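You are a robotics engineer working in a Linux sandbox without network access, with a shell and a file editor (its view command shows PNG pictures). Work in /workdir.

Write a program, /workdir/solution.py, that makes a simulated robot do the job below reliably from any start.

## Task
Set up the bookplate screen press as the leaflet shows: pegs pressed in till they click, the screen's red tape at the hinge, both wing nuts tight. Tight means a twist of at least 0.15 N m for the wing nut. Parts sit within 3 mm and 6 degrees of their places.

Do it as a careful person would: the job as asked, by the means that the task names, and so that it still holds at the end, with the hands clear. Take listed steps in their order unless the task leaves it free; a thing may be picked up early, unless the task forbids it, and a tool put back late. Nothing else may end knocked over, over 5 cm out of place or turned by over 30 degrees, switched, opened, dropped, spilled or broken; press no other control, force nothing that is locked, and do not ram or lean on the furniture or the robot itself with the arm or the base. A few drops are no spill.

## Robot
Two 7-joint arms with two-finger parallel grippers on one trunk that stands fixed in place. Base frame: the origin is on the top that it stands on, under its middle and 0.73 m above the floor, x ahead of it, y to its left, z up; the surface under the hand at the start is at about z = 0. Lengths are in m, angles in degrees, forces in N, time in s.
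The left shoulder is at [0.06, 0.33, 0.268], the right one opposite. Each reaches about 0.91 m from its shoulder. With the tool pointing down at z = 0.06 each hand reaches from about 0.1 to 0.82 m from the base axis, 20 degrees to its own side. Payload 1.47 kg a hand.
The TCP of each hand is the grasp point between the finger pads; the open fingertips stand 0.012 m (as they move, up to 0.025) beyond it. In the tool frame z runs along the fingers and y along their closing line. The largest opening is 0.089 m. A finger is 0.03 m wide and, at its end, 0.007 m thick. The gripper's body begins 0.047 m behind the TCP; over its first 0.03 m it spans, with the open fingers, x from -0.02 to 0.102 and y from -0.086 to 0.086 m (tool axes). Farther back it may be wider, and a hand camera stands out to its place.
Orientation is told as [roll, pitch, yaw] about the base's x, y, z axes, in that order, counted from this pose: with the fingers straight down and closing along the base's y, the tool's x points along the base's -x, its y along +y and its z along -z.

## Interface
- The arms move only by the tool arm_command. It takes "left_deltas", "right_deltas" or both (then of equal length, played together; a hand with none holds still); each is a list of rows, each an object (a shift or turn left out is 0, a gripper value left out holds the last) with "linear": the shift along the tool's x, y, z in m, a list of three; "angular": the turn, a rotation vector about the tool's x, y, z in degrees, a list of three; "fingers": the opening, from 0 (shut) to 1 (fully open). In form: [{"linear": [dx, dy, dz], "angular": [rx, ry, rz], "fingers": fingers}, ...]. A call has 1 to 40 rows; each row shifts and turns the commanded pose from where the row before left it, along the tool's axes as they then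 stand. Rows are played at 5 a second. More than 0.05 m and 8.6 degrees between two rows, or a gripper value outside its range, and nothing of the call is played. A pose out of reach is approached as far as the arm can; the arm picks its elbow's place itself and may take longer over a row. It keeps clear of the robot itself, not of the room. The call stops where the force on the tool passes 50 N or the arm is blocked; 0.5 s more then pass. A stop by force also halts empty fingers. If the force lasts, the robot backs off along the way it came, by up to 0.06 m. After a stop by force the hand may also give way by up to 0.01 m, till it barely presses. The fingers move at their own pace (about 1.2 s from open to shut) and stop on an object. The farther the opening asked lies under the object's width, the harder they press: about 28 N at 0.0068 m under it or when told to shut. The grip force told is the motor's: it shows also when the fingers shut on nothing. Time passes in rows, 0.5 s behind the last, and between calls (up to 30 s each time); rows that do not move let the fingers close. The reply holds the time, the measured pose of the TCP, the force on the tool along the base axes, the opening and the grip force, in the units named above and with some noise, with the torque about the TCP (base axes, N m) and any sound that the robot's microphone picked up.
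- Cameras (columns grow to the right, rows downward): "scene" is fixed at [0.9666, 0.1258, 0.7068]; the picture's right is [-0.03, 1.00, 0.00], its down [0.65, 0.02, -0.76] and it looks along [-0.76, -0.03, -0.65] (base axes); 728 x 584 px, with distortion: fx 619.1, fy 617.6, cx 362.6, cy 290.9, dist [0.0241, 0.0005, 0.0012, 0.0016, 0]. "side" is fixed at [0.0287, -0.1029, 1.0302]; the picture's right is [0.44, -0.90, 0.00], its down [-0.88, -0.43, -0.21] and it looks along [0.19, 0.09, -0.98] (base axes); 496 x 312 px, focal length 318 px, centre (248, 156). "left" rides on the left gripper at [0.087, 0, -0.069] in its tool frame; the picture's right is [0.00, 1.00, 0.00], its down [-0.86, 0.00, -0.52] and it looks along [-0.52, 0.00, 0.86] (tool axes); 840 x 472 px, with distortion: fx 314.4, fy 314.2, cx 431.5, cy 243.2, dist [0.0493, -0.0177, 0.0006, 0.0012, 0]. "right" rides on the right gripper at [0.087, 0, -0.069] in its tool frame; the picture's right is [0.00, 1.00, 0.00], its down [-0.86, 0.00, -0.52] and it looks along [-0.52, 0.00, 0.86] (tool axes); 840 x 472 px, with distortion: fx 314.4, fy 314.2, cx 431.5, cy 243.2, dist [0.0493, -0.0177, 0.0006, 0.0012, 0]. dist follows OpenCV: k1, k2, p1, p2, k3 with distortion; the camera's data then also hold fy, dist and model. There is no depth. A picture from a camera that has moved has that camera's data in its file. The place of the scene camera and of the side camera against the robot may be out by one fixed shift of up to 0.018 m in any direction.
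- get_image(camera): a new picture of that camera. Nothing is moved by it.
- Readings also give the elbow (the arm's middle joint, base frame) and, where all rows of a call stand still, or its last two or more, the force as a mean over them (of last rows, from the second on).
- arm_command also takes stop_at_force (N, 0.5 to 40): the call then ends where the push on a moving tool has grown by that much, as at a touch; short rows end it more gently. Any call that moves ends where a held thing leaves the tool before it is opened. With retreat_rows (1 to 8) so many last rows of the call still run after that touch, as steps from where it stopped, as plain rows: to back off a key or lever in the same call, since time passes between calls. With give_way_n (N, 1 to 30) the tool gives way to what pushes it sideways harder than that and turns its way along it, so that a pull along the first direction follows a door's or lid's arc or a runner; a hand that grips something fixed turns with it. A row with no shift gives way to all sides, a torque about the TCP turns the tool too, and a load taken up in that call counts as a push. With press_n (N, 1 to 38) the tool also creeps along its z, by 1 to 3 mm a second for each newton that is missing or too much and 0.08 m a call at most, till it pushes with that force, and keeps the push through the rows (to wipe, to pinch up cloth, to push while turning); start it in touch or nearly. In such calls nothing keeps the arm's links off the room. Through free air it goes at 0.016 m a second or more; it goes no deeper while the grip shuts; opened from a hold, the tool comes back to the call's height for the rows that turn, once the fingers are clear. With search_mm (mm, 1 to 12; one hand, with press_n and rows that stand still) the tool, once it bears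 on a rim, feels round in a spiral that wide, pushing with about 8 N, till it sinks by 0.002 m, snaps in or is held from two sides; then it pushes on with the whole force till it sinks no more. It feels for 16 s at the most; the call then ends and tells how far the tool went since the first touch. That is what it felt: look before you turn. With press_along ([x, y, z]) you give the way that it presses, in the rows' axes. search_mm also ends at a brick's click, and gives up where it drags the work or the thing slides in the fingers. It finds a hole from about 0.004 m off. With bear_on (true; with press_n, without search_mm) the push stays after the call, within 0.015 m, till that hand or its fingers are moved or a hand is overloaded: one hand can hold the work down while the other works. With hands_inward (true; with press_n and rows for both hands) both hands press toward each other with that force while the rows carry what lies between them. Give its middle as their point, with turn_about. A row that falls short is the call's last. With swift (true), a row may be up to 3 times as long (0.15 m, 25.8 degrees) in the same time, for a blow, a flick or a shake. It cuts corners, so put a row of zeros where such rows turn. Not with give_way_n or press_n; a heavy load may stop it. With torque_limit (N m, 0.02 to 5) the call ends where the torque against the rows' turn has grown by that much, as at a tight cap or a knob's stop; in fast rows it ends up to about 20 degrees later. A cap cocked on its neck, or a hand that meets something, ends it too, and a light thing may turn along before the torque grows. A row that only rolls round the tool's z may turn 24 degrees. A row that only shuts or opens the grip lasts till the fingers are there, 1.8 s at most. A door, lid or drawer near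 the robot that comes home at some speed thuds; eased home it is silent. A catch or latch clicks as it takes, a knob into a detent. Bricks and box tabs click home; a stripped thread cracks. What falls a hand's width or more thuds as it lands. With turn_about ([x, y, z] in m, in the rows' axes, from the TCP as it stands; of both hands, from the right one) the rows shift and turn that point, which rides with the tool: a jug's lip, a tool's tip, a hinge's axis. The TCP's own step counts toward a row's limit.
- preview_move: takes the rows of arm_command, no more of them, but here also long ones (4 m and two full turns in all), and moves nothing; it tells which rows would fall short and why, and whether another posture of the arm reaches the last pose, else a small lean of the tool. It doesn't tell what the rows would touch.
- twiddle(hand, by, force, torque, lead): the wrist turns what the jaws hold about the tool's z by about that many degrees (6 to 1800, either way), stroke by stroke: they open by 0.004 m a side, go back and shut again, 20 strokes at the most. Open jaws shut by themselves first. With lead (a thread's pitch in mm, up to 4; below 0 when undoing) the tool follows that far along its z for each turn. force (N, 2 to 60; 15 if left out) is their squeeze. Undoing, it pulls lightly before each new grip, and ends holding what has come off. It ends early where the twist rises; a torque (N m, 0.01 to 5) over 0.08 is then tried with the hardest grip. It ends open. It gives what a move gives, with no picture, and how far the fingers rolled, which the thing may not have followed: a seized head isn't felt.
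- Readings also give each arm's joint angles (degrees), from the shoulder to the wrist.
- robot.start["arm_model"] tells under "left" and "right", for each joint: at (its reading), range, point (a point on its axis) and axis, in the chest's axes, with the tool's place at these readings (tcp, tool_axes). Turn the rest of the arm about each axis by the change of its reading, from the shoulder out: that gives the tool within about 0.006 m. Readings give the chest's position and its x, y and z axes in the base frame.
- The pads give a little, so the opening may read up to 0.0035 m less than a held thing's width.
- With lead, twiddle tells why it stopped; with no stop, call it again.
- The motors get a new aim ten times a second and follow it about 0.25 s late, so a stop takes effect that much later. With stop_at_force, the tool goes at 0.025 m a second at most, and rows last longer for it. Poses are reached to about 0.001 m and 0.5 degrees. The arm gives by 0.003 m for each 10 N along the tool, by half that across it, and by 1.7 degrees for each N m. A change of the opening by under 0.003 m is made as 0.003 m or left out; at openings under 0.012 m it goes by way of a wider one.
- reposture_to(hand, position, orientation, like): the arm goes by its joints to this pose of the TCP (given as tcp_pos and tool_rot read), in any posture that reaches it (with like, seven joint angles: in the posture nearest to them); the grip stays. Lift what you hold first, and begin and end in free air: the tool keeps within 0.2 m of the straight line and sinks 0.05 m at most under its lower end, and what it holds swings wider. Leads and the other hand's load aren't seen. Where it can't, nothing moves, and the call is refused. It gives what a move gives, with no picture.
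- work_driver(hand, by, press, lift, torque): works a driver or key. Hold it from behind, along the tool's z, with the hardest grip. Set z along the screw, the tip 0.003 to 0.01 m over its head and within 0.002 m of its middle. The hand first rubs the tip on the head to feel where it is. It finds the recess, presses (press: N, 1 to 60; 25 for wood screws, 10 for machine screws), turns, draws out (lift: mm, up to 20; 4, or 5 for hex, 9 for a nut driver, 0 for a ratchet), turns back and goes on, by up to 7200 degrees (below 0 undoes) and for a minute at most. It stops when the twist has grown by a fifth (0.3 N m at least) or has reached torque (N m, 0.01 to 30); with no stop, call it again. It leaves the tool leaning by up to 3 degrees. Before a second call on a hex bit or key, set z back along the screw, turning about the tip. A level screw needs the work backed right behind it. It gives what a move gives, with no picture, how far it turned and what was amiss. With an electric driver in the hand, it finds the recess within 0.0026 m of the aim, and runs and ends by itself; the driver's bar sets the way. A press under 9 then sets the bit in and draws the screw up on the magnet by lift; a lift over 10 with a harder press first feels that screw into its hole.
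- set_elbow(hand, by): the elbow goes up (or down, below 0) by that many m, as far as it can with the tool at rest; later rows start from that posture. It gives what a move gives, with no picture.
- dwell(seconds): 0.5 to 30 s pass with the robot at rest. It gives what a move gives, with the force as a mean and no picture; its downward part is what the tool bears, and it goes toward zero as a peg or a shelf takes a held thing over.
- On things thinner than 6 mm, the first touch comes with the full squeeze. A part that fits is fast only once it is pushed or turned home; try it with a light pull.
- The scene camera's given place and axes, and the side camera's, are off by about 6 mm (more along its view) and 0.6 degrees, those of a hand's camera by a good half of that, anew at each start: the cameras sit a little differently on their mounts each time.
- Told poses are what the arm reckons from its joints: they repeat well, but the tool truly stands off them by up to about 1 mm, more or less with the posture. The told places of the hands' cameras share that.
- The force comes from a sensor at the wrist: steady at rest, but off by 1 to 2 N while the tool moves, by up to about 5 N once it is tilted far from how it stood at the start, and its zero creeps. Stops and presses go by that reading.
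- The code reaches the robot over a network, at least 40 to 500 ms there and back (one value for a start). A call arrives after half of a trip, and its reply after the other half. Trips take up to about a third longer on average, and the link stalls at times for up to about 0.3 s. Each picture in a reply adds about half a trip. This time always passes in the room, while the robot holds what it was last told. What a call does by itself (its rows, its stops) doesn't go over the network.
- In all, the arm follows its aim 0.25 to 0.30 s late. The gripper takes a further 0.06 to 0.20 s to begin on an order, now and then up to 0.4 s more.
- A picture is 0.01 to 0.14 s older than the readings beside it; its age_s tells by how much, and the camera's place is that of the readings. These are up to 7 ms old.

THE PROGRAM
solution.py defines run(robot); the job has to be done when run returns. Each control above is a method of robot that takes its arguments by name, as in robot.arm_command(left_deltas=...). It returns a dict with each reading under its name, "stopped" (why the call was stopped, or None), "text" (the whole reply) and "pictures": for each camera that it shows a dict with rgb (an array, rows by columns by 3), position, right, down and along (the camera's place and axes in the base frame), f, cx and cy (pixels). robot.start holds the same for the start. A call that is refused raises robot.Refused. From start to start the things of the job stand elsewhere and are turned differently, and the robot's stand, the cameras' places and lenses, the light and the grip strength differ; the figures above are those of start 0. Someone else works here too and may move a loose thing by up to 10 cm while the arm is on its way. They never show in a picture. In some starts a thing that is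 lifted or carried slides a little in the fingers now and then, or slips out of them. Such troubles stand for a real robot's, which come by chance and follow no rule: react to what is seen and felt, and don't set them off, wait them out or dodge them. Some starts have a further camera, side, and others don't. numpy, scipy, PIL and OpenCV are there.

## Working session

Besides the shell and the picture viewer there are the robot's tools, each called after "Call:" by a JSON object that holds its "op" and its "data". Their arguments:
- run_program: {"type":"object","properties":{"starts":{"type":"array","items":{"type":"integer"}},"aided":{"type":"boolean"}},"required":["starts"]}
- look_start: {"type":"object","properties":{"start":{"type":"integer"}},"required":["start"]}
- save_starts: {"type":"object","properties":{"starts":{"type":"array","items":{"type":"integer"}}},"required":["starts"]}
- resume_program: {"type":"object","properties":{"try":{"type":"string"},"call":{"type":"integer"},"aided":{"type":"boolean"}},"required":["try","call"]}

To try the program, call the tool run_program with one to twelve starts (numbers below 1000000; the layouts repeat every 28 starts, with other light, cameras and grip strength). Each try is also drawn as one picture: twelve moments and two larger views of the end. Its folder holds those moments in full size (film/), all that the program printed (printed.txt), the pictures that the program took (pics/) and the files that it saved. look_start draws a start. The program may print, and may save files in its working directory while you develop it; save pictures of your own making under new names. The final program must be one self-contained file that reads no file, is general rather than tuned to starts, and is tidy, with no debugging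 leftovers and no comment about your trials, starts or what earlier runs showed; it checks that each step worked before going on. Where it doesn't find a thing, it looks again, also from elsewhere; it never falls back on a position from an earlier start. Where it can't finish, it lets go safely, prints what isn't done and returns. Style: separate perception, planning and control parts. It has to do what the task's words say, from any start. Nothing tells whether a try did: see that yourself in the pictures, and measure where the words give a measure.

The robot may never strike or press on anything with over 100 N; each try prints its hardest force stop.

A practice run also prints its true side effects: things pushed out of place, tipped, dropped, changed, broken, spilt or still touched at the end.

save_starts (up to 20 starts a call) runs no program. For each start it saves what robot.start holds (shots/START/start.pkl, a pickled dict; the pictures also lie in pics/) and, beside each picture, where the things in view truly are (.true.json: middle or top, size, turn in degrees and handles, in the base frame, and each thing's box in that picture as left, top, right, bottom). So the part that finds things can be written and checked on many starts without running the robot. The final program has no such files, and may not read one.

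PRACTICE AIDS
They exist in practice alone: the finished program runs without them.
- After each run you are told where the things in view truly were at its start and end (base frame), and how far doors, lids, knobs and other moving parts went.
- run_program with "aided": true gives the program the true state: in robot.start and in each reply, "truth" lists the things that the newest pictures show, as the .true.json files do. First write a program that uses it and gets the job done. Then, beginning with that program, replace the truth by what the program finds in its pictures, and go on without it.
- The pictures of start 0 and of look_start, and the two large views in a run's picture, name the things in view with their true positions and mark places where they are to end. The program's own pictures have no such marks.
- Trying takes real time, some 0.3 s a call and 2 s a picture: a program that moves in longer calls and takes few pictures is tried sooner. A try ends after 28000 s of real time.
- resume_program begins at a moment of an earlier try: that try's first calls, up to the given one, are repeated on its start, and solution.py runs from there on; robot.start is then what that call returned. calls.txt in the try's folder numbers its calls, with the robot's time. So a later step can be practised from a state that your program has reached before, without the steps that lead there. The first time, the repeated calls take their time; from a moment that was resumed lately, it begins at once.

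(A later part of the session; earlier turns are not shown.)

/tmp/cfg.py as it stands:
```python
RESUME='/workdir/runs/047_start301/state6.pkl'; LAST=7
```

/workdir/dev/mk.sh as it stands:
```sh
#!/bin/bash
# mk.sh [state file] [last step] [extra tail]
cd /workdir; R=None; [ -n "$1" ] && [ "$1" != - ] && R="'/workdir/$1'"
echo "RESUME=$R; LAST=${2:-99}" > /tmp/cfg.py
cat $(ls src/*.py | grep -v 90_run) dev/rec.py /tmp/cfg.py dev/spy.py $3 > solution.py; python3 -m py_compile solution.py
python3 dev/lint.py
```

Call:
{"op": "run_program", "data": {"starts": [305,306,307,308,309,310,311,312,313,314,315,316], "aided": false}}

```text
start 305: the program ran to its end; ended at 1833 s after 1132 calls; force stops 0; side effects: none; picture: runs/049_start305/film.png
truly, at the start (base frame, m): teal platen middle [0.17, 0.504, 0.006], turned 143.0 degrees; bookplate screen middle [0.395, 0.366, 0.01], turned 4.0 degrees; red clamp jaw middle [0.11, 0.155, 0.005], turned 49.0 degrees; white spacer middle [0.464, -0.242, 0.005], turned -42.0 degrees; red clamp jaw middle [0.173, 0.064, 0.005], turned 26.0 degrees; white spacer middle [0.635, -0.13, 0.005], turned -115.0 degrees; small squeegee middle [0.137, -0.162, 0.026], turned -133.0 degrees; yellow register peg middle [0.305, -0.059, 0.016], turned -90.0 degrees; yellow register peg middle [0.407, -0.031, 0.007], turned 143.0 degrees; yellow register peg middle [0.305, -0.147, 0.016], turned -90.0 degrees; black rest peg middle [0.169, -0.024, 0.008], turned -15.0 degrees; black rest peg middle [0.203, -0.129, 0.008], turned -81.0 degrees; wing nut middle [0.458, -0.029, 0.007], turned -101.0 degrees; wing nut middle [0.452, -0.091, 0.007], turned 5.0 degrees; hinge bar middle [0.427, 0.13, 0.034], turned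 to -0.0 degrees (shut 0.0, open 70.0); leaflet middle [0.629, 0.13, 0.133], turned -90.0 degrees
truly, at the end (base frame, m): teal platen middle [0.334, 0.13, 0.026], turned -90.0 degrees; bookplate screen middle [0.335, 0.13, 0.044], turned -90.0 degrees; red clamp jaw middle [0.42, 0.186, 0.048], turned -94.0 degrees; white spacer middle [0.424, 0.185, 0.067], turned 58.0 degrees; red clamp jaw middle [0.419, 0.075, 0.048], turned -93.0 degrees; white spacer middle [0.424, 0.075, 0.067], turned 9.0 degrees; small squeegee middle [0.324, 0.02, 0.046], turned 90.0 degrees; wing nut middle [0.425, 0.184, 0.081], turned -142.0 degrees; wing nut middle [0.424, 0.074, 0.081], turned 7.0 degrees; jaw rest middle [0.257, 0.35, 0.013], turned -90.0 degrees
truly, parts that move: hinge bar turns from 0 (shut) to 70 (open) degrees: -0 at the start, -0 to 0.2 on the way, 0.2 at the end
spacer 2: no hand can bring the spacer from where it lies to its place
spacer 2: no hand can bring the spacer from where it lies to its place
The press is set up.

start 306: the program ran to its end; ended at 1341 s after 1046 calls; force stops 0; side effects: none; picture: runs/049_start306/film.png
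truly, at the start (base frame, m): teal platen middle [0.372, 0.57, 0.006], turned 128.0 degrees; bookplate screen middle [0.409, 0.343, 0.01], turned -92.0 degrees; red clamp jaw middle [0.146, 0.236, 0.005], turned -63.0 degrees; white spacer middle [0.149, -0.129, 0.005], turned 50.0 degrees; red clamp jaw middle [0.146, 0.122, 0.005], turned -179.0 degrees; white spacer middle [0.502, -0.213, 0.005], turned 20.0 degrees; small squeegee middle [0.424, -0.125, 0.026], turned -86.0 degrees; yellow register peg middle [0.31, -0.034, 0.016], turned -91.0 degrees; yellow register peg middle [0.309, -0.078, 0.016], turned -91.0 degrees; yellow register peg middle [0.429, -0.244, 0.007], turned -11.0 degrees; black rest peg middle [0.264, -0.055, 0.016], turned -91.0 degrees; black rest peg middle [0.263, -0.099, 0.016], turned -91.0 degrees; wing nut middle [0.444, -0.041, 0.007], turned 71.0 degrees; wing nut middle [0.59, -0.161, 0.007], turned -9.0 degrees; peg rack middle [0.301, -0.102, 0.011], turned -91.0 degrees; hinge bar middle [0.427, 0.13, 0.034], turned to -0.0 degrees (shut 0.0, open 70.0)
truly, at the end (base frame, m): teal platen middle [0.335, 0.13, 0.026], turned 90.0 degrees; bookplate screen middle [0.335, 0.13, 0.045], turned -90.0 degrees; red clamp jaw middle [0.419, 0.075, 0.049], turned -92.0 degrees; white spacer middle [0.425, 0.185, 0.067], turned 77.0 degrees; red clamp jaw middle [0.42, 0.185, 0.049], turned -92.0 degrees; white spacer middle [0.424, 0.074, 0.067], turned 16.0 degrees; small squeegee middle [0.324, 0.02, 0.046], turned -90.0 degrees; wing nut middle [0.425, 0.185, 0.081], turned -114.0 degrees; wing nut middle [0.425, 0.075, 0.081], turned -56.0 degrees; jaw rest middle [0.257, 0.35, 0.013], turned -90.0 degrees
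truly, parts that move: hinge bar turns from 0 (shut) to 70 (open) degrees: -0 at the start, -0 to 0.6 on the way, 0.4 at the end
The press is set up.

start 307: the program ran to its end; ended at 1497 s after 1190 calls; force stops 0; side effects: none; picture: runs/049_start307/film.png
truly, at the start (base frame, m): teal platen middle [0.363, 0.572, 0.006], turned 148.0 degrees; bookplate screen middle [0.338, 0.39, 0.01], turned -89.0 degrees; red clamp jaw middle [-0.002, 0.418, 0.005], turned -82.0 degrees; white spacer middle [0.146, 0.113, 0.005], turned -79.0 degrees; red clamp jaw middle [0.123, 0.23, 0.005], turned -39.0 degrees; white spacer middle [0.478, -0.133, 0.005], turned 107.0 degrees; small squeegee middle [0.48, -0.226, 0.026], turned -88.0 degrees; yellow register peg middle [0.302, -0.003, 0.016], turned -97.0 degrees; yellow register peg middle [0.297, -0.047, 0.016], turned -97.0 degrees; yellow register peg middle [0.292, -0.091, 0.016], turned -97.0 degrees; black rest peg middle [0.058, 0.083, 0.008], turned 118.0 degrees; black rest peg middle [0.081, -0.041, 0.008], turned -56.0 degrees; wing nut middle [0.406, 0.02, 0.01], turned -108.0 degrees; wing nut middle [0.396, -0.079, 0.007], turned -24.0 degrees; leaflet middle [0.564, 0.109, 0.133], turned -88.0 degrees; peg rack middle [0.287, -0.07, 0.011], turned -97.0 degrees
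truly, at the end (base frame, m): teal platen middle [0.285, 0.179, 0.026], turned 90.0 degrees; bookplate screen middle [0.286, 0.18, 0.044], turned -90.0 degrees; red clamp jaw middle [0.369, 0.235, 0.048], turned -93.0 degrees; white spacer middle [0.375, 0.235, 0.067], turned -114.0 degrees; red clamp jaw middle [0.369, 0.126, 0.048], turned -93.0 degrees; white spacer middle [0.375, 0.125, 0.067], turned 43.0 degrees; small squeegee middle [0.274, 0.07, 0.046], turned -90.0 degrees; black rest peg middle [0.22, 0.112, 0.022], turned 146.0 degrees; black rest peg middle [0.22, 0.248, 0.022], turned -100.0 degrees; wing nut middle [0.375, 0.125, 0.081], turned 70.0 degrees; wing nut middle [0.375, 0.235, 0.081], turned -144.0 degrees; jaw rest middle [0.207, 0.4, 0.013], turned -90.0 degrees; screen press board middle [0.306, 0.17, 0.02], turned -90.0 degrees; hinge bar middle [0.377, 0.18, 0.034], turned to 0.2 degrees (shut 0.0, open 70.0)
truly, parts that move: hinge bar turns from 0 (shut) to 70 (open) degrees: -0 at the start, -0 to 0.2 on the way, 0.2 at the end
wing nut 2: the fingers did not close on the wing nut
The press is set up.

start 308: the program ran to its end; ended at 1606 s after 1044 calls; force stops 0; side effects: none; picture: runs/049_start308/film.png
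truly, at the start (base frame, m): teal platen middle [0.218, 0.487, 0.006], turned -98.0 degrees; bookplate screen middle [0.411, 0.36, 0.01], turned -90.0 degrees; red clamp jaw middle [0.102, 0.18, 0.005], turned -146.0 degrees; white spacer middle [0.499, -0.184, 0.005], turned -28.0 degrees; red clamp jaw middle [0.19, 0.162, 0.005], turned -69.0 degrees; white spacer middle [0.194, 0.081, 0.005], turned 175.0 degrees; small squeegee middle [0.384, -0.07, 0.026], turned -94.0 degrees; yellow register peg middle [0.302, -0.049, 0.016], turned -95.0 degrees; yellow register peg middle [0.298, -0.093, 0.016], turned -95.0 degrees; yellow register peg middle [0.172, -0.217, 0.007], turned -94.0 degrees; black rest peg middle [0.254, -0.067, 0.016], turned -95.0 degrees; black rest peg middle [0.136, -0.044, 0.008], turned 10.0 degrees; wing nut middle [0.483, -0.033, 0.01], turned -74.0 degrees; wing nut middle [0.405, -0.156, 0.007], turned -163.0 degrees; hinge bar middle [0.427, 0.13, 0.034], turned to -0.0 degrees (shut 0.0, open 70.0); peg rack middle [0.288, -0.116, 0.011], turned -95.0 degrees
truly, at the end (base frame, m): teal platen middle [0.335, 0.13, 0.026], turned 90.0 degrees; bookplate screen middle [0.335, 0.131, 0.044], turned -90.0 degrees; red clamp jaw middle [0.419, 0.076, 0.048], turned -92.0 degrees; white spacer middle [0.424, 0.186, 0.067], turned 45.0 degrees; red clamp jaw middle [0.419, 0.185, 0.048], turned -90.0 degrees; white spacer middle [0.425, 0.075, 0.067], turned 58.0 degrees; small squeegee middle [0.325, 0.021, 0.046], turned -90.0 degrees; yellow register peg middle [0.371, 0.105, 0.022], turned -79.0 degrees; yellow register peg middle [0.371, 0.155, 0.022], turned 84.0 degrees; yellow register peg middle [0.335, 0.184, 0.022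], turned -75.0 degrees; black rest peg middle [0.269, 0.198, 0.022], turned -95.0 degrees; black rest peg middle [0.27, 0.062, 0.022], turned 108.0 degrees; wing nut middle [0.425, 0.185, 0.081], turned 36.0 degrees; wing nut middle [0.425, 0.075, 0.081], turned 19.0 degrees; jaw rest middle [0.257, 0.35, 0.013], turned -90.0 degrees
truly, parts that move: hinge bar turns from 0 (shut) to 70 (open) degrees: -0 at the start, -0 to 0.2 on the way, 0.2 at the end
jaw 1: the right hand did not reach its goal
The press is set up.

start 309: the program ran to its end; ended at 1708 s after 1302 calls; force stops 0; side effects: none; picture: runs/049_start309/film.png
truly, at the start (base frame, m): teal platen middle [0.153, 0.223, 0.006], turned 94.0 degrees; bookplate screen middle [0.422, 0.391, 0.01], turned 7.0 degrees; red clamp jaw middle [0.128, 0.414, 0.005], turned -113.0 degrees; white spacer middle [0.206, -0.181, 0.005], turned 143.0 degrees; red clamp jaw middle [0.126, 0.026, 0.005], turned 31.0 degrees; white spacer middle [0.231, -0.076, 0.005], turned 1.0 degrees; small squeegee middle [0.448, -0.324, 0.026], turned 97.0 degrees; yellow register peg middle [0.345, -0.085, 0.016], turned -89.0 degrees; yellow register peg middle [0.128, -0.116, 0.007], turned -27.0 degrees; yellow register peg middle [0.346, -0.173, 0.016], turned -89.0 degrees; black rest peg middle [0.182, 0.014, 0.008], turned 13.0 degrees; black rest peg middle [0.077, -0.062, 0.008], turned -28.0 degrees; wing nut middle [0.446, -0.142, 0.007], turned -128.0 degrees; wing nut middle [0.527, -0.17, 0.007], turned 68.0 degrees; leaflet middle [0.629, 0.08, 0.133], turned -90.0 degrees; hinge bar middle [0.427, 0.08, 0.034], turned to -0.0 degrees (shut 0.0, open 70.0)
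truly, at the end (base frame, m): teal platen middle [0.335, 0.079, 0.026], turned 90.0 degrees; bookplate screen middle [0.335, 0.08, 0.045], turned -90.0 degrees; red clamp jaw middle [0.419, 0.024, 0.049], turned -91.0 degrees; white spacer middle [0.425, 0.024, 0.067], turned 154.0 degrees; red clamp jaw middle [0.42, 0.135, 0.049], turned -94.0 degrees; white spacer middle [0.425, 0.134, 0.067], turned -138.0 degrees; small squeegee middle [0.323, -0.03, 0.046], turned 90.0 degrees; black rest peg middle [0.27, 0.148, 0.023], turned -17.0 degrees; black rest peg middle [0.27, 0.012, 0.022], turned 100.0 degrees; wing nut middle [0.425, 0.024, 0.081], turned -30.0 degrees; wing nut middle [0.425, 0.134, 0.081], turned -30.0 degrees; jaw rest middle [0.257, 0.3, 0.013], turned -90.0 degrees
truly, parts that move: hinge bar turns from 0 (shut) to 70 (open) degrees: -0 at the start, -0 to 0.4 on the way, 0.4 at the end
yellow peg 2: the yellow peg slipped out of the fingers
yellow peg 3: no hand can bring the yellow peg from where it lies to its place
yellow peg 3: the yellow peg is not in its place
yellow peg 3: the yellow peg slipped out of the fingers
black peg 1: the fingers did not close on the black peg
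The press is set up.

start 310: the program ran to its end; ended at 1463 s after 1147 calls; force stops 0; side effects: none; picture: runs/049_start310/film.png
truly, at the start (base frame, m): teal platen middle [0.307, 0.589, 0.006], turned 16.0 degrees; bookplate screen middle [0.415, 0.41, 0.01], turned -88.0 degrees; red clamp jaw middle [0.182, 0.604, 0.005], turned 167.0 degrees; white spacer middle [0.445, -0.175, 0.005], turned -97.0 degrees; red clamp jaw middle [0.168, 0.339, 0.005], turned -102.0 degrees; white spacer middle [0.197, 0.262, 0.005], turned 112.0 degrees; small squeegee middle [0.589, -0.116, 0.026], turned -35.0 degrees; yellow register peg middle [0.396, -0.01, 0.007], turned -163.0 degrees; yellow register peg middle [0.309, -0.041, 0.016], turned -91.0 degrees; yellow register peg middle [0.308, -0.085, 0.016], turned -91.0 degrees; black rest peg middle [0.263, -0.018, 0.016], turned -91.0 degrees; black rest peg middle [0.109, -0.026, 0.008], turned 164.0 degrees; wing nut middle [0.464, 0.002, 0.007], turned -164.0 degrees; wing nut middle [0.408, -0.101, 0.007], turned 38.0 degrees; hinge bar middle [0.427, 0.18, 0.034], turned to -0.0 degrees (shut 0.0, open 70.0); peg rack middle [0.3, -0.065, 0.011], turned -91.0 degrees
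truly, at the end (base frame, m): teal platen middle [0.335, 0.18, 0.026], turned 90.0 degrees; bookplate screen middle [0.335, 0.18, 0.044], turned -90.0 degrees; red clamp jaw middle [0.42, 0.235, 0.048], turned -93.0 degrees; white spacer middle [0.425, 0.235, 0.067], turned 34.0 degrees; red clamp jaw middle [0.419, 0.125, 0.048], turned -92.0 degrees; white spacer middle [0.425, 0.125, 0.067], turned 177.0 degrees; small squeegee middle [0.324, 0.07, 0.046], turned -90.0 degrees; yellow register peg middle [0.335, 0.234, 0.022], turned -91.0 degrees; black rest peg middle [0.27, 0.248, 0.022], turned -78.0 degrees; black rest peg middle [0.27, 0.112, 0.022], turned 140.0 degrees; wing nut middle [0.425, 0.124, 0.081], turned -113.0 degrees; wing nut middle [0.425, 0.234, 0.081], turned -141.0 degrees; jaw rest middle [0.257, 0.4, 0.013], turned -90.0 degrees
truly, parts that move: hinge bar turns from 0 (shut) to 70 (open) degrees: -0 at the start, -0 to 0.3 on the way, 0.2 at the end
The press is set up.

start 311: the program ran to its end; ended at 1665 s after 1163 calls; force stops 0; side effects: none; picture: runs/049_start311/film.png
truly, at the start (base frame, m): teal platen middle [0.223, 0.561, 0.006], turned -179.0 degrees; bookplate screen middle [0.376, 0.47, 0.01], turned -81.0 degrees; red clamp jaw middle [0.1, 0.154, 0.005], turned 88.0 degrees; white spacer middle [0.429, -0.045, 0.005], turned -2.0 degrees; red clamp jaw middle [0.202, 0.34, 0.02], turned 67.0 degrees; white spacer middle [0.336, -0.186, 0.005], turned -144.0 degrees; small squeegee middle [0.165, -0.145, 0.026], turned -16.0 degrees; yellow register peg middle [0.279, 0.0, 0.016], turned -93.0 degrees; yellow register peg middle [0.277, -0.044, 0.016], turned -93.0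 degrees; yellow register peg middle [0.274, -0.087, 0.016], turned -93.0 degrees; black rest peg middle [0.06, 0.068, 0.008], turned 33.0 degrees; black rest peg middle [0.177, -0.037, 0.008], turned -75.0 degrees; wing nut middle [0.385, 0.008, 0.007], turned -13.0 degrees; wing nut middle [0.417, -0.116, 0.007], turned 112.0 degrees; hinge bar middle [0.377, 0.18, 0.034], turned to -0.0 degrees (shut 0.0, open 70.0); leaflet middle [0.571, 0.143, 0.133], turned -91.0 degrees
truly, at the end (base frame, m): teal platen middle [0.284, 0.18, 0.026], turned 90.0 degrees; bookplate screen middle [0.285, 0.18, 0.045], turned -90.0 degrees; red clamp jaw middle [0.37, 0.236, 0.048], turned -94.0 degrees; white spacer middle [0.374, 0.125, 0.067], turned -4.0 degrees; red clamp jaw middle [0.369, 0.126, 0.048], turned -94.0 degrees; white spacer middle [0.375, 0.235, 0.067], turned -127.0 degrees; small squeegee middle [0.275, 0.069, 0.046], turned -90.0 degrees; wing nut middle [0.375, 0.125, 0.081], turned -153.0 degrees; wing nut middle [0.375, 0.235, 0.081], turned 125.0 degrees; jaw rest middle [0.227, 0.384, 0.013], turned -98.0 degrees; screen press board middle [0.306, 0.17, 0.02], turned -90.0 degrees; hinge bar middle [0.376, 0.18, 0.034], turned to 0.3 degrees (shut 0.0, open 70.0)
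truly, parts that move: hinge bar turns from 0 (shut) to 70 (open) degrees: -0 at the start, -0 to 0.4 on the way, 0.3 at the end
black peg 2: the fingers did not close on the black peg
black peg 2: the right hand did not reach its goal
The press is set up.

start 312: the program ran to its end; ended at 1598 s after 1145 calls; force stops 0; side effects: none; picture: runs/049_start312/film.png
truly, at the start (base frame, m): teal platen middle [0.175, 0.209, 0.006], turned 88.0 degrees; bookplate screen middle [0.402, 0.042, 0.01], turned 173.0 degrees; red clamp jaw middle [0.282, 0.245, 0.005], turned -153.0 degrees; white spacer middle [0.399, -0.506, 0.005], turned 164.0 degrees; red clamp jaw middle [0.128, -0.188, 0.005], turned 101.0 degrees; white spacer middle [0.192, -0.403, 0.005], turned -11.0 degrees; small squeegee middle [0.19, -0.493, 0.008], turned 142.0 degrees; yellow register peg middle [0.308, -0.342, 0.016], turned -88.0 degrees; yellow register peg middle [0.31, -0.386, 0.016], turned -88.0 degrees; yellow register peg middle [0.432, -0.463, 0.007], turned 163.0 degrees; black rest peg middle [0.263, -0.366, 0.016], turned -88.0 degrees; black rest peg middle [0.265, -0.41, 0.016], turned -88.0 degrees; wing nut middle [0.466, -0.416, 0.007], turned -146.0 degrees; wing nut middle [0.631, -0.382, 0.007], turned -13.0 degrees; leaflet middle [0.621, -0.122, 0.133], turned -89.0 degrees; hinge bar middle [0.427, -0.17, 0.034], turned to -0.0 degrees (shut 0.0, open 70.0)
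truly, at the end (base frame, m): teal platen middle [0.334, -0.171, 0.026], turned 90.0 degrees; bookplate screen middle [0.335, -0.17, 0.044], turned -90.0 degrees; red clamp jaw middle [0.419, -0.114, 0.048], turned -94.0 degrees; white spacer middle [0.424, -0.115, 0.067], turned 84.0 degrees; red clamp jaw middle [0.419, -0.225, 0.048], turned -92.0 degrees; white spacer middle [0.424, -0.226, 0.067], turned -101.0 degrees; small squeegee middle [0.325, -0.28, 0.046], turned -90.0 degrees; yellow register peg middle [0.335, -0.116, 0.022], turned -73.0 degrees; yellow register peg middle [0.371, -0.145, 0.022], turned 90.0 degrees; wing nut middle [0.425, -0.115, 0.081], turned -122.0 degrees; wing nut middle [0.424, -0.225, 0.081], turned 3.0 degrees; peg rack middle [0.303, -0.41, 0.011], turned -88.0 degrees; screen press board middle [0.355, -0.18, 0.02], turned -90.0 degrees
truly, parts that move: hinge bar turns from 0 (shut) to 70 (open) degrees: -0 at the start, -0 to 0.3 on the way, 0.2 at the end
wing nut 1: the right hand did not reach its goal
The press is set up.

start 313: the program ran to its end; ended at 1315 s after 1005 calls; force stops 0; side effects: none; picture: runs/049_start313/film.png
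truly, at the start (base frame, m): teal platen middle [0.196, 0.444, 0.006], turned 127.0 degrees; bookplate screen middle [0.4, 0.254, 0.01], turned -99.0 degrees; red clamp jaw middle [0.224, 0.228, 0.02], turned -134.0 degrees; white spacer middle [0.504, 0.055, 0.005], turned 8.0 degrees; red clamp jaw middle [0.191, -0.021, 0.005], turned -39.0 degrees; white spacer middle [0.501, 0.017, 0.005], turned 141.0 degrees; small squeegee middle [0.124, -0.201, 0.026], turned -52.0 degrees; yellow register peg middle [0.35, -0.179, 0.016], turned -92.0 degrees; yellow register peg middle [0.349, -0.223, 0.016], turned -92.0 degrees; yellow register peg middle [0.347, -0.267, 0.016], turned -92.0 degrees; black rest peg middle [0.225, -0.182, 0.008], turned 23.0 degrees; black rest peg middle [0.302, -0.243, 0.016], turned -92.0 degrees; wing nut middle [0.446, -0.153, 0.007], turned -114.0 degrees; wing nut middle [0.495, -0.248, 0.007], turned -90.0 degrees; hinge bar middle [0.427, 0.03, 0.034], turned to -0.0 degrees (shut 0.0, open 70.0); leaflet middle [0.629, 0.03, 0.133], turned -90.0 degrees
truly, at the end (base frame, m): teal platen middle [0.335, 0.029, 0.026], turned -90.0 degrees; bookplate screen middle [0.335, 0.03, 0.045], turned -90.0 degrees; red clamp jaw middle [0.419, 0.086, 0.048], turned -94.0 degrees; white spacer middle [0.424, -0.025, 0.067], turned 170.0 degrees; red clamp jaw middle [0.419, -0.025, 0.048], turned -92.0 degrees; white spacer middle [0.424, 0.085, 0.067], turned -148.0 degrees; small squeegee middle [0.326, -0.08, 0.046], turned -90.0 degrees; yellow register peg middle [0.335, 0.084, 0.022], turned 177.0 degrees; yellow register peg middle [0.371, 0.055, 0.022], turned -92.0 degrees; yellow register peg middle [0.371, 0.005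, 0.022], turned 86.0 degrees; black rest peg middle [0.27, -0.038, 0.022], turned 14.0 degrees; black rest peg middle [0.27, 0.098, 0.023], turned 178.0 degrees; wing nut middle [0.425, 0.085, 0.081], turned -156.0 degrees; wing nut middle [0.425, -0.025, 0.081], turned -107.0 degrees; jaw rest middle [0.225, 0.22, 0.013], turned -95.0 degrees; peg rack middle [0.34, -0.246, 0.011], turned -92.0 degrees
truly, parts that move: hinge bar turns from 0 (shut) to 70 (open) degrees: -0 at the start, -0 to 0.4 on the way, 0.3 at the end
The press is set up.

start 314: the program ran to its end; ended at 1401 s after 1060 calls; force stops 0; side effects: none; picture: runs/049_start314/film.png
truly, at the start (base frame, m): teal platen middle [0.088, 0.19, 0.006], turned -83.0 degrees; bookplate screen middle [0.418, 0.102, 0.01], turned -99.0 degrees; red clamp jaw middle [0.161, -0.001, 0.005], turned 147.0 degrees; white spacer middle [0.259, -0.578, 0.005], turned -134.0 degrees; red clamp jaw middle [0.276, 0.119, 0.008], turned -66.0 degrees; white spacer middle [0.15, -0.133, 0.005], turned -167.0 degrees; small squeegee middle [0.422, -0.477, 0.026], turned 141.0 degrees; yellow register peg middle [0.279, -0.338, 0.016], turned -85.0 degrees; yellow register peg middle [0.399, -0.378, 0.007], turned -52.0 degrees; yellow register peg middle [0.287, -0.425, 0.016], turned -85.0 degrees; black rest peg middle [0.235, -0.363, 0.016], turned -85.0 degrees; black rest peg middle [0.239, -0.407, 0.016], turned -85.0 degrees; wing nut middle [0.449, -0.367, 0.007], turned -1.0 degrees; wing nut middle [0.53, -0.432, 0.007], turned -1.0 degrees; hinge bar middle [0.427, -0.17, 0.034], turned to -0.0 degrees (shut 0.0, open 70.0); leaflet middle [0.629, -0.17, 0.133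], turned -90.0 degrees
truly, at the end (base frame, m): teal platen middle [0.335, -0.17, 0.026], turned -90.0 degrees; bookplate screen middle [0.335, -0.169, 0.045], turned -90.0 degrees; red clamp jaw middle [0.419, -0.224, 0.048], turned -92.0 degrees; white spacer middle [0.424, -0.114, 0.067], turned 77.0 degrees; red clamp jaw middle [0.419, -0.113, 0.048], turned -93.0 degrees; white spacer middle [0.425, -0.225, 0.067], turned 17.0 degrees; small squeegee middle [0.324, -0.28, 0.046], turned -90.0 degrees; black rest peg middle [0.27, -0.238, 0.023], turned -127.0 degrees; black rest peg middle [0.269, -0.102, 0.023], turned -41.0 degrees; wing nut middle [0.425, -0.224, 0.081], turned -45.0 degrees; wing nut middle [0.425, -0.114, 0.081], turned -103.0 degrees; peg rack middle [0.278, -0.406, 0.011], turned -85.0 degrees; screen press board middle [0.356, -0.18, 0.02], turned -90.0 degrees
truly, parts that move: hinge bar turns from 0 (shut) to 70 (open) degrees: -0 at the start, -0 to 0.4 on the way, 0.3 at the end
spacer 2: no hand can bring the spacer from where it lies to its place
The press is set up.

start 315: the program ran to its end; ended at 1484 s after 1171 calls; force stops 0; side effects: none; picture: runs/049_start315/film.png
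truly, at the start (base frame, m): teal platen middle [0.121, 0.514, 0.006], turned -60.0 degrees; bookplate screen middle [0.405, 0.432, 0.01], turned 96.0 degrees; red clamp jaw middle [0.385, 0.272, 0.005], turned 75.0 degrees; white spacer middle [0.473, -0.024, 0.005], turned -95.0 degrees; red clamp jaw middle [0.147, 0.268, 0.005], turned 17.0 degrees; white spacer middle [0.6, -0.122, 0.005], turned 106.0 degrees; small squeegee middle [0.467, -0.181, 0.026], turned -110.0 degrees; yellow register peg middle [0.326, -0.051, 0.016], turned -91.0 degrees; yellow register peg middle [0.325, -0.095, 0.016], turned -91.0 degrees; yellow register peg middle [0.325, -0.139, 0.016], turned -91.0 degrees; black rest peg middle [0.145, -0.079, 0.008], turned 175.0 degrees; black rest peg middle [0.196, -0.012, 0.008], turned 166.0 degrees; wing nut middle [0.449, -0.064, 0.01], turned -88.0 degrees; wing nut middle [0.521, -0.12, 0.007], turned 60.0 degrees; hinge bar middle [0.427, 0.13, 0.034], turned to -0.0 degrees (shut 0.0, open 70.0); peg rack middle [0.317, -0.119, 0.011], turned -91.0 degrees
truly, at the end (base frame, m): teal platen middle [0.334, 0.13, 0.026], turned 90.0 degrees; bookplate screen middle [0.335, 0.13, 0.045], turned -90.0 degrees; red clamp jaw middle [0.419, 0.186, 0.048], turned -93.0 degrees; white spacer middle [0.424, 0.185, 0.067], turned 41.0 degrees; red clamp jaw middle [0.419, 0.075, 0.048], turned -91.0 degrees; white spacer middle [0.425, 0.075, 0.067], turned 101.0 degrees; small squeegee middle [0.324, 0.02, 0.046], turned 90.0 degrees; black rest peg middle [0.269, 0.198, 0.023], turned 118.0 degrees; wing nut middle [0.424, 0.185, 0.081], turned -118.0 degrees; wing nut middle [0.425, 0.075, 0.081], turned 26.0 degrees; jaw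 rest middle [0.257, 0.35, 0.013], turned -90.0 degrees
truly, parts that move: hinge bar turns from 0 (shut) to 70 (open) degrees: -0 at the start, -0 to 0.3 on the way, 0.3 at the end
black peg 1: the hands touched each other
jaw 2: the left hand did not reach its goal
spacer 2: no hand can bring the spacer from where it lies to its place
spacer 2: no hand can bring the spacer from where it lies to its place
The press is set up.

start 316: the program ran to its end; ended at 1500 s after 1042 calls; force stops 0; side effects: none; picture: runs/049_start316/film.png
truly, at the start (base frame, m): teal platen middle [0.279, 0.604, 0.006], turned -22.0 degrees; bookplate screen middle [0.375, 0.398, 0.01], turned -84.0 degrees; red clamp jaw middle [0.101, 0.57, 0.005], turned -38.0 degrees; white spacer middle [0.401, -0.197, 0.005], turned -93.0 degrees; red clamp jaw middle [0.249, 0.325, 0.005], turned 110.0 degrees; white spacer middle [0.458, 0.204, 0.005], turned -78.0 degrees; small squeegee middle [0.081, -0.015, 0.026], turned 11.0 degrees; yellow register peg middle [0.306, -0.006, 0.016], turned -105.0 degrees; yellow register peg middle [0.295, -0.048, 0.016], turned -105.0 degrees; yellow register peg middle [0.19, -0.216, 0.007], turned -164.0 degrees; black rest peg middle [0.256, -0.015, 0.016], turned -105.0 degrees; black rest peg middle [0.15, -0.118, 0.008], turned -81.0 degrees; wing nut middle [0.442, 0.014, 0.007], turned -165.0 degrees; wing nut middle [0.405, -0.068, 0.007], turned -80.0 degrees; hinge bar middle [0.377, 0.18, 0.034], turned to -0.0 degrees (shut 0.0, open 70.0); leaflet middle [0.583, 0.154, 0.133], turned -89.0 degrees
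truly, at the end (base frame, m): teal platen middle [0.285, 0.179, 0.026], turned -90.0 degrees; bookplate screen middle [0.285, 0.181, 0.045], turned -90.0 degrees; red clamp jaw middle [0.37, 0.124, 0.048], turned -91.0 degrees; white spacer middle [0.375, 0.235, 0.067], turned -100.0 degrees; red clamp jaw middle [0.37, 0.235, 0.049], turned -92.0 degrees; white spacer middle [0.375, 0.125, 0.067], turned -100.0 degrees; small squeegee middle [0.275, 0.07, 0.046], turned 90.0 degrees; wing nut middle [0.375, 0.125, 0.081], turned 35.0 degrees; wing nut middle [0.375, 0.235, 0.082], turned 38.0 degrees; jaw rest middle [0.207, 0.4, 0.013], turned -90.0 degrees; screen press board middle [0.306, 0.17, 0.02], turned -90.0 degrees; hinge bar middle [0.376, 0.18, 0.034], turned to 0.4 degrees (shut 0.0, open 70.0)
truly, parts that move: hinge bar turns from 0 (shut) to 70 (open) degrees: -0 at the start, -0 to 0.4 on the way, 0.4 at the end
The press is set up.
```

View /workdir/runs/049_start305/film.png

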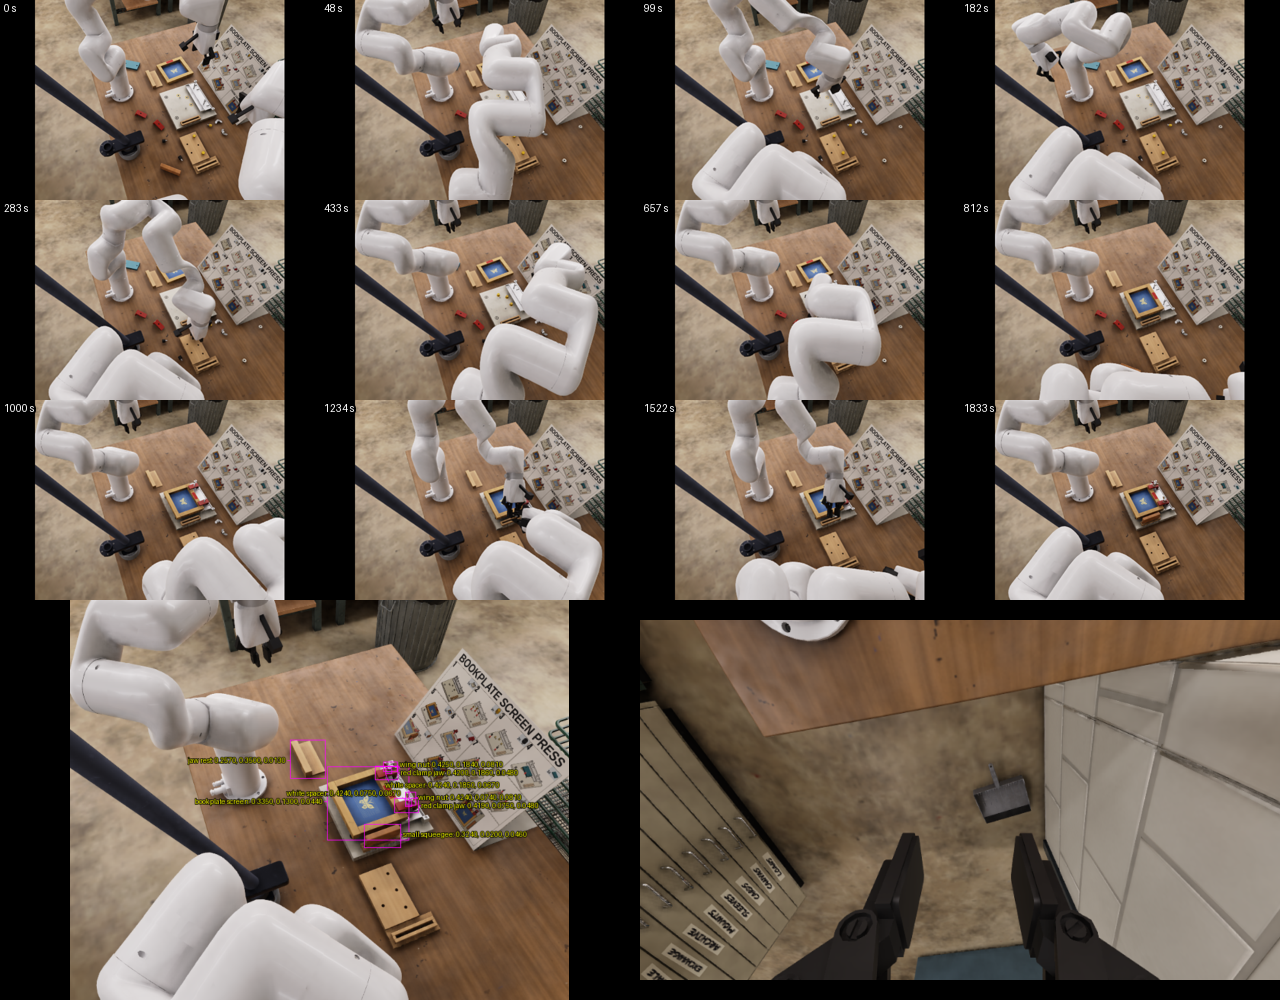

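```bash
cd /workdir; cat runs/045_*/printed.txt | sed 's/^[^:]*: //' | cut -c1-70 | sort | uniq -c | sort -rn | head -20; ls runs/049_start305; head -3 runs/049_start305/calls.txt; cp solution.py old/solution_049.py
```

```text
     11 The press is set up.
      5 the squeegee slipped out of the fingers
      4 no hand can bring the jaw from where it lies to its place
      3 the right hand did not reach its goal
      3 the fingers were held up on their way to the jaw
      2 the yellow peg slipped out of the fingers
      2 the press board does not show
      2 the left hand did not reach its goal
      2 the jaw is caught on something
      2 the fingers did not close on the black peg
      2 no hand can bring the squeegee from where it lies to its place
      1 the squeegee is not in its place
      1 the right hand was stopped in row 4 (right hand): the held thing left 
      1 the right hand was stopped in row 3 (right hand): the held thing left 
      1 the left hand was stopped in row 1 (left hand): the held thing left th
      1 the left hand was stopped (left hand): the force on the tool passed it
      1 the jaw slipped out of the fingers
      1 the jaw is not in its place
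      1 the fingers were held up on their way to the wing nut
      1 the black peg slipped out of the fingers
calls.txt
film
film.png
pics
printed.txt
solution.py
1 1.7 s reposture_to
2 3.3 s reposture_to
3 5.0 s reposture_to
```

```bash
cd /workdir; dev/mk.sh - 12 | grep -v undefined
```

```text
no attribute part.tolist 2136
```

Call:
{"op": "run_program", "data": {"starts": [305,315,314,308,311,312], "aided": true}}

```text
start 305: the program ran to its end; ended at 1472 s after 907 calls; force stops 0; side effects: none; picture: runs/050_start305/film.png
truly, at the start (base frame, m): teal platen middle [0.17, 0.504, 0.006], turned 143.0 degrees; bookplate screen middle [0.395, 0.366, 0.01], turned 4.0 degrees; red clamp jaw middle [0.11, 0.155, 0.005], turned 49.0 degrees; white spacer middle [0.464, -0.242, 0.005], turned -42.0 degrees; red clamp jaw middle [0.173, 0.064, 0.005], turned 26.0 degrees; white spacer middle [0.635, -0.13, 0.005], turned -115.0 degrees; small squeegee middle [0.137, -0.162, 0.026], turned -133.0 degrees; yellow register peg middle [0.305, -0.059, 0.016], turned -90.0 degrees; yellow register peg middle [0.407, -0.031, 0.007], turned 143.0 degrees; yellow register peg middle [0.305, -0.147, 0.016], turned -90.0 degrees; black rest peg middle [0.169, -0.024, 0.008], turned -15.0 degrees; black rest peg middle [0.203, -0.129, 0.008], turned -81.0 degrees; wing nut middle [0.458, -0.029, 0.007], turned -101.0 degrees; wing nut middle [0.452, -0.091, 0.007], turned 5.0 degrees; hinge bar middle [0.427, 0.13, 0.034], turned to -0.0 degrees (shut 0.0, open 70.0); leaflet middle [0.629, 0.13, 0.133], turned -90.0 degrees
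truly, at the end (base frame, m): teal platen middle [0.335, 0.129, 0.026], turned -90.0 degrees; bookplate screen middle [0.335, 0.13, 0.044], turned -90.0 degrees; red clamp jaw middle [0.42, 0.186, 0.048], turned -93.0 degrees; white spacer middle [0.426, 0.185, 0.067], turned 39.0 degrees; red clamp jaw middle [0.42, 0.075, 0.048], turned -90.0 degrees; white spacer middle [0.424, 0.075, 0.067], turned -39.0 degrees; small squeegee middle [0.137, -0.162, 0.026], turned -133.0 degrees; wing nut middle [0.425, 0.185, 0.081], turned -2.0 degrees; wing nut middle [0.452, -0.091, 0.007], turned 5.0 degrees; jaw rest middle [0.257, 0.35, 0.013], turned -90.0 degrees
truly, parts that move: hinge bar turns from 0 (shut) to 70 (open) degrees: -0 at the start, -0 to 0.2 on the way, 0.2 at the end
spacer 2: no hand can bring the spacer from where it lies to its place
spacer 2: no hand can bring the spacer from where it lies to its place
spacer 2: no hand can bring the spacer from where it lies to its place
real 1548s cpu 95s

start 315: the program ran to its end; ended at 1021 s after 853 calls; force stops 0; side effects: none; picture: runs/050_start315/film.png
truly, at the start (base frame, m): teal platen middle [0.121, 0.514, 0.006], turned -60.0 degrees; bookplate screen middle [0.405, 0.432, 0.01], turned 96.0 degrees; red clamp jaw middle [0.385, 0.272, 0.005], turned 75.0 degrees; white spacer middle [0.473, -0.024, 0.005], turned -95.0 degrees; red clamp jaw middle [0.147, 0.268, 0.005], turned 17.0 degrees; white spacer middle [0.6, -0.122, 0.005], turned 106.0 degrees; small squeegee middle [0.467, -0.181, 0.026], turned -110.0 degrees; yellow register peg middle [0.326, -0.051, 0.016], turned -91.0 degrees; yellow register peg middle [0.325, -0.095, 0.016],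 turned -91.0 degrees; yellow register peg middle [0.325, -0.139, 0.016], turned -91.0 degrees; black rest peg middle [0.145, -0.079, 0.008], turned 175.0 degrees; black rest peg middle [0.196, -0.012, 0.008], turned 166.0 degrees; wing nut middle [0.449, -0.064, 0.01], turned -88.0 degrees; wing nut middle [0.521, -0.12, 0.007], turned 60.0 degrees; hinge bar middle [0.427, 0.13, 0.034], turned to -0.0 degrees (shut 0.0, open 70.0); peg rack middle [0.317, -0.119, 0.011], turned -91.0 degrees
truly, at the end (base frame, m): teal platen middle [0.335, 0.13, 0.026], turned 90.0 degrees; bookplate screen middle [0.335, 0.13, 0.045], turned -90.0 degrees; red clamp jaw middle [0.42, 0.186, 0.048], turned -90.0 degrees; white spacer middle [0.425, 0.075, 0.067], turned -35.0 degrees; red clamp jaw middle [0.419, 0.075, 0.049], turned -90.0 degrees; white spacer middle [0.424, 0.185, 0.067], turned -180.0 degrees; small squeegee middle [0.467, -0.181, 0.026], turned -110.0 degrees; black rest peg middle [0.27, 0.198, 0.023], turned 124.0 degrees; wing nut middle [0.425, 0.185, 0.081], turned 49.0 degrees; wing nut middle [0.521, -0.12, 0.007], turned 60.0 degrees; jaw rest middle [0.257, 0.35, 0.013], turned -90.0 degrees
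truly, parts that move: hinge bar turns from 0 (shut) to 70 (open) degrees: -0 at the start, -0 to 0.2 on the way, 0.2 at the end
real 1092s cpu 73s

start 314: the program ran to its end; ended at 1070 s after 817 calls; force stops 0; side effects: none; picture: runs/050_start314/film.png
truly, at the start (base frame, m): teal platen middle [0.088, 0.19, 0.006], turned -83.0 degrees; bookplate screen middle [0.418, 0.102, 0.01], turned -99.0 degrees; red clamp jaw middle [0.161, -0.001, 0.005], turned 147.0 degrees; white spacer middle [0.259, -0.578, 0.005], turned -134.0 degrees; red clamp jaw middle [0.276, 0.119, 0.008], turned -66.0 degrees; white spacer middle [0.15, -0.133, 0.005], turned -167.0 degrees; small squeegee middle [0.422, -0.477, 0.026], turned 141.0 degrees; yellow register peg middle [0.279, -0.338, 0.016], turned -85.0 degrees; yellow register peg middle [0.399, -0.378, 0.007], turned -52.0 degrees; yellow register peg middle [0.287, -0.425, 0.016], turned -85.0 degrees; black rest peg middle [0.235, -0.363, 0.016], turned -85.0 degrees; black rest peg middle [0.239, -0.407, 0.016], turned -85.0 degrees; wing nut middle [0.449, -0.367, 0.007], turned -1.0 degrees; wing nut middle [0.53, -0.432, 0.007], turned -1.0 degrees; hinge bar middle [0.427, -0.17, 0.034], turned to -0.0 degrees (shut 0.0, open 70.0); leaflet middle [0.629, -0.17, 0.133], turned -90.0 degrees
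truly, at the end (base frame, m): teal platen middle [0.334, -0.17, 0.026], turned -90.0 degrees; bookplate screen middle [0.335, -0.17, 0.045], turned -90.0 degrees; red clamp jaw middle [0.42, -0.225, 0.049], turned -90.0 degrees; white spacer middle [0.424, -0.224, 0.067], turned -14.0 degrees; red clamp jaw middle [0.419, -0.113, 0.048], turned -94.0 degrees; white spacer middle [0.425, -0.114, 0.067], turned -45.0 degrees; small squeegee middle [0.422, -0.477, 0.026], turned 141.0 degrees; black rest peg middle [0.27, -0.238, 0.022], turned -111.0 degrees; black rest peg middle [0.27, -0.102, 0.023], turned -38.0 degrees; wing nut middle [0.449, -0.367, 0.007], turned -1.0 degrees; wing nut middle [0.425, -0.115, 0.081], turned -122.0 degrees; peg rack middle [0.277, -0.406, 0.011], turned -85.0 degrees; screen press board middle [0.356, -0.18, 0.02], turned -90.0 degrees
truly, parts that move: hinge bar turns from 0 (shut) to 70 (open) degrees: -0 at the start, -0 to 0.4 on the way, 0.4 at the end
real 1279s cpu 80s

start 308: the program ran to its end; ended at 1347 s after 875 calls; force stops 0; side effects: none; picture: runs/050_start308/film.png
truly, at the start (base frame, m): teal platen middle [0.218, 0.487, 0.006], turned -98.0 degrees; bookplate screen middle [0.411, 0.36, 0.01], turned -90.0 degrees; red clamp jaw middle [0.102, 0.18, 0.005], turned -146.0 degrees; white spacer middle [0.499, -0.184, 0.005], turned -28.0 degrees; red clamp jaw middle [0.19, 0.162, 0.005], turned -69.0 degrees; white spacer middle [0.194, 0.081, 0.005], turned 175.0 degrees; small squeegee middle [0.384, -0.07, 0.026], turned -94.0 degrees; yellow register peg middle [0.302, -0.049, 0.016], turned -95.0 degrees; yellow register peg middle [0.298, -0.093, 0.016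], turned -95.0 degrees; yellow register peg middle [0.172, -0.217, 0.007], turned -94.0 degrees; black rest peg middle [0.254, -0.067, 0.016], turned -95.0 degrees; black rest peg middle [0.136, -0.044, 0.008], turned 10.0 degrees; wing nut middle [0.483, -0.033, 0.01], turned -74.0 degrees; wing nut middle [0.405, -0.156, 0.007], turned -163.0 degrees; hinge bar middle [0.427, 0.13, 0.034], turned to -0.0 degrees (shut 0.0, open 70.0); peg rack middle [0.288, -0.116, 0.011], turned -95.0 degrees
truly, at the end (base frame, m): teal platen middle [0.335, 0.13, 0.026], turned 90.0 degrees; bookplate screen middle [0.335, 0.13, 0.045], turned -90.0 degrees; red clamp jaw middle [0.419, 0.076, 0.049], turned -90.0 degrees; white spacer middle [0.425, 0.186, 0.067], turned 10.0 degrees; red clamp jaw middle [0.419, 0.186, 0.049], turned -93.0 degrees; white spacer middle [0.425, 0.075, 0.067], turned -155.0 degrees; small squeegee middle [0.384, -0.07, 0.026], turned -94.0 degrees; yellow register peg middle [0.372, 0.105, 0.022], turned 97.0 degrees; yellow register peg middle [0.371, 0.155, 0.022], turned 84.0 degrees; yellow register peg middle [0.335, 0.184, 0.022], turned 134.0 degrees; black rest peg middle [0.27, 0.198, 0.022], turned -96.0 degrees; black rest peg middle [0.27, 0.062, 0.023], turned 110.0 degrees; wing nut middle [0.425, 0.185, 0.081], turned -127.0 degrees; wing nut middle [0.405, -0.156, 0.007], turned -163.0 degrees; jaw rest middle [0.257, 0.35, 0.013], turned -90.0 degrees
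truly, parts that move: hinge bar turns from 0 (shut) to 70 (open) degrees: -0 at the start, -0 to 0.4 on the way, 0.4 at the end
yellow peg 3: the fingers did not close on the yellow peg
real 1458s cpu 80s

start 311: the program ran to its end; ended at 1256 s after 889 calls; force stops 0; side effects: none; picture: runs/050_start311/film.png
truly, at the start (base frame, m): teal platen middle [0.223, 0.561, 0.006], turned -179.0 degrees; bookplate screen middle [0.376, 0.47, 0.01], turned -81.0 degrees; red clamp jaw middle [0.1, 0.154, 0.005], turned 88.0 degrees; white spacer middle [0.429, -0.045, 0.005], turned -2.0 degrees; red clamp jaw middle [0.202, 0.34, 0.02], turned 67.0 degrees; white spacer middle [0.336, -0.186, 0.005], turned -144.0 degrees; small squeegee middle [0.165, -0.145, 0.026], turned -16.0 degrees; yellow register peg middle [0.279, 0.0, 0.016], turned -93.0 degrees; yellow register peg middle [0.277, -0.044, 0.016], turned -93.0 degrees; yellow register peg middle [0.274, -0.087, 0.016], turned -93.0 degrees; black rest peg middle [0.06, 0.068, 0.008], turned 33.0 degrees; black rest peg middle [0.177, -0.037, 0.008], turned -75.0 degrees; wing nut middle [0.385, 0.008, 0.007], turned -13.0 degrees; wing nut middle [0.417, -0.116, 0.007], turned 112.0 degrees; hinge bar middle [0.377, 0.18, 0.034], turned to -0.0 degrees (shut 0.0, open 70.0); leaflet middle [0.571, 0.143, 0.133], turned -91.0 degrees
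truly, at the end (base frame, m): teal platen middle [0.285, 0.18, 0.026], turned 90.0 degrees; bookplate screen middle [0.286, 0.18, 0.045], turned -90.0 degrees; red clamp jaw middle [0.37, 0.234, 0.049], turned -91.0 degrees; white spacer middle [0.375, 0.125, 0.067], turned 145.0 degrees; red clamp jaw middle [0.369, 0.125, 0.049], turned -90.0 degrees; white spacer middle [0.375, 0.234, 0.067], turned -127.0 degrees; small squeegee middle [0.165, -0.145, 0.026], turned -16.0 degrees; wing nut middle [0.375, 0.235, 0.081], turned 38.0 degrees; wing nut middle [0.417, -0.116, 0.007], turned 112.0 degrees; jaw rest middle [0.227, 0.384, 0.013], turned -98.0 degrees; screen press board middle [0.306, 0.17, 0.02], turned -90.0 degrees; hinge bar middle [0.377, 0.18, 0.034], turned to 0.4 degrees (shut 0.0, open 70.0)
truly, parts that move: hinge bar turns from 0 (shut) to 70 (open) degrees: -0 at the start, -0 to 0.4 on the way, 0.4 at the end
real 1381s cpu 90s

start 312: the program ran to its end; ended at 1273 s after 884 calls; force stops 0; side effects: none; picture: runs/050_start312/film.png
truly, at the start (base frame, m): teal platen middle [0.175, 0.209, 0.006], turned 88.0 degrees; bookplate screen middle [0.402, 0.042, 0.01], turned 173.0 degrees; red clamp jaw middle [0.282, 0.245, 0.005], turned -153.0 degrees; white spacer middle [0.399, -0.506, 0.005], turned 164.0 degrees; red clamp jaw middle [0.128, -0.188, 0.005], turned 101.0 degrees; white spacer middle [0.192, -0.403, 0.005], turned -11.0 degrees; small squeegee middle [0.19, -0.493, 0.008], turned 142.0 degrees; yellow register peg middle [0.308, -0.342, 0.016], turned -88.0 degrees; yellow register peg middle [0.31, -0.386, 0.016], turned -88.0 degrees; yellow register peg middle [0.432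, -0.463, 0.007], turned 163.0 degrees; black rest peg middle [0.263, -0.366, 0.016], turned -88.0 degrees; black rest peg middle [0.265, -0.41, 0.016], turned -88.0 degrees; wing nut middle [0.466, -0.416, 0.007], turned -146.0 degrees; wing nut middle [0.631, -0.382, 0.007], turned -13.0 degrees; leaflet middle [0.621, -0.122, 0.133], turned -89.0 degrees; hinge bar middle [0.427, -0.17, 0.034], turned to -0.0 degrees (shut 0.0, open 70.0)
truly, at the end (base frame, m): teal platen middle [0.335, -0.17, 0.026], turned 90.0 degrees; bookplate screen middle [0.335, -0.169, 0.045], turned -90.0 degrees; red clamp jaw middle [0.419, -0.114, 0.048], turned -92.0 degrees; white spacer middle [0.424, -0.114, 0.067], turned 164.0 degrees; red clamp jaw middle [0.42, -0.224, 0.049], turned -90.0 degrees; white spacer middle [0.425, -0.225, 0.067], turned -13.0 degrees; small squeegee middle [0.19, -0.564, 0.008], turned 144.0 degrees; yellow register peg middle [0.335, -0.116, 0.022], turned -29.0 degrees; yellow register peg middle [0.371, -0.145, 0.022], turned -89.0 degrees; wing nut middle [0.425, -0.115, 0.081], turned -66.0 degrees; wing nut middle [0.631, -0.382, 0.007], turned -13.0 degrees; peg rack middle [0.303, -0.41, 0.011], turned -88.0 degrees; screen press board middle [0.356, -0.18, 0.02], turned -90.0 degrees
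truly, parts that move: hinge bar turns from 0 (shut) to 70 (open) degrees: -0 at the start, -0 to 0.2 on the way, 0.2 at the end
real 1414s cpu 166s
```

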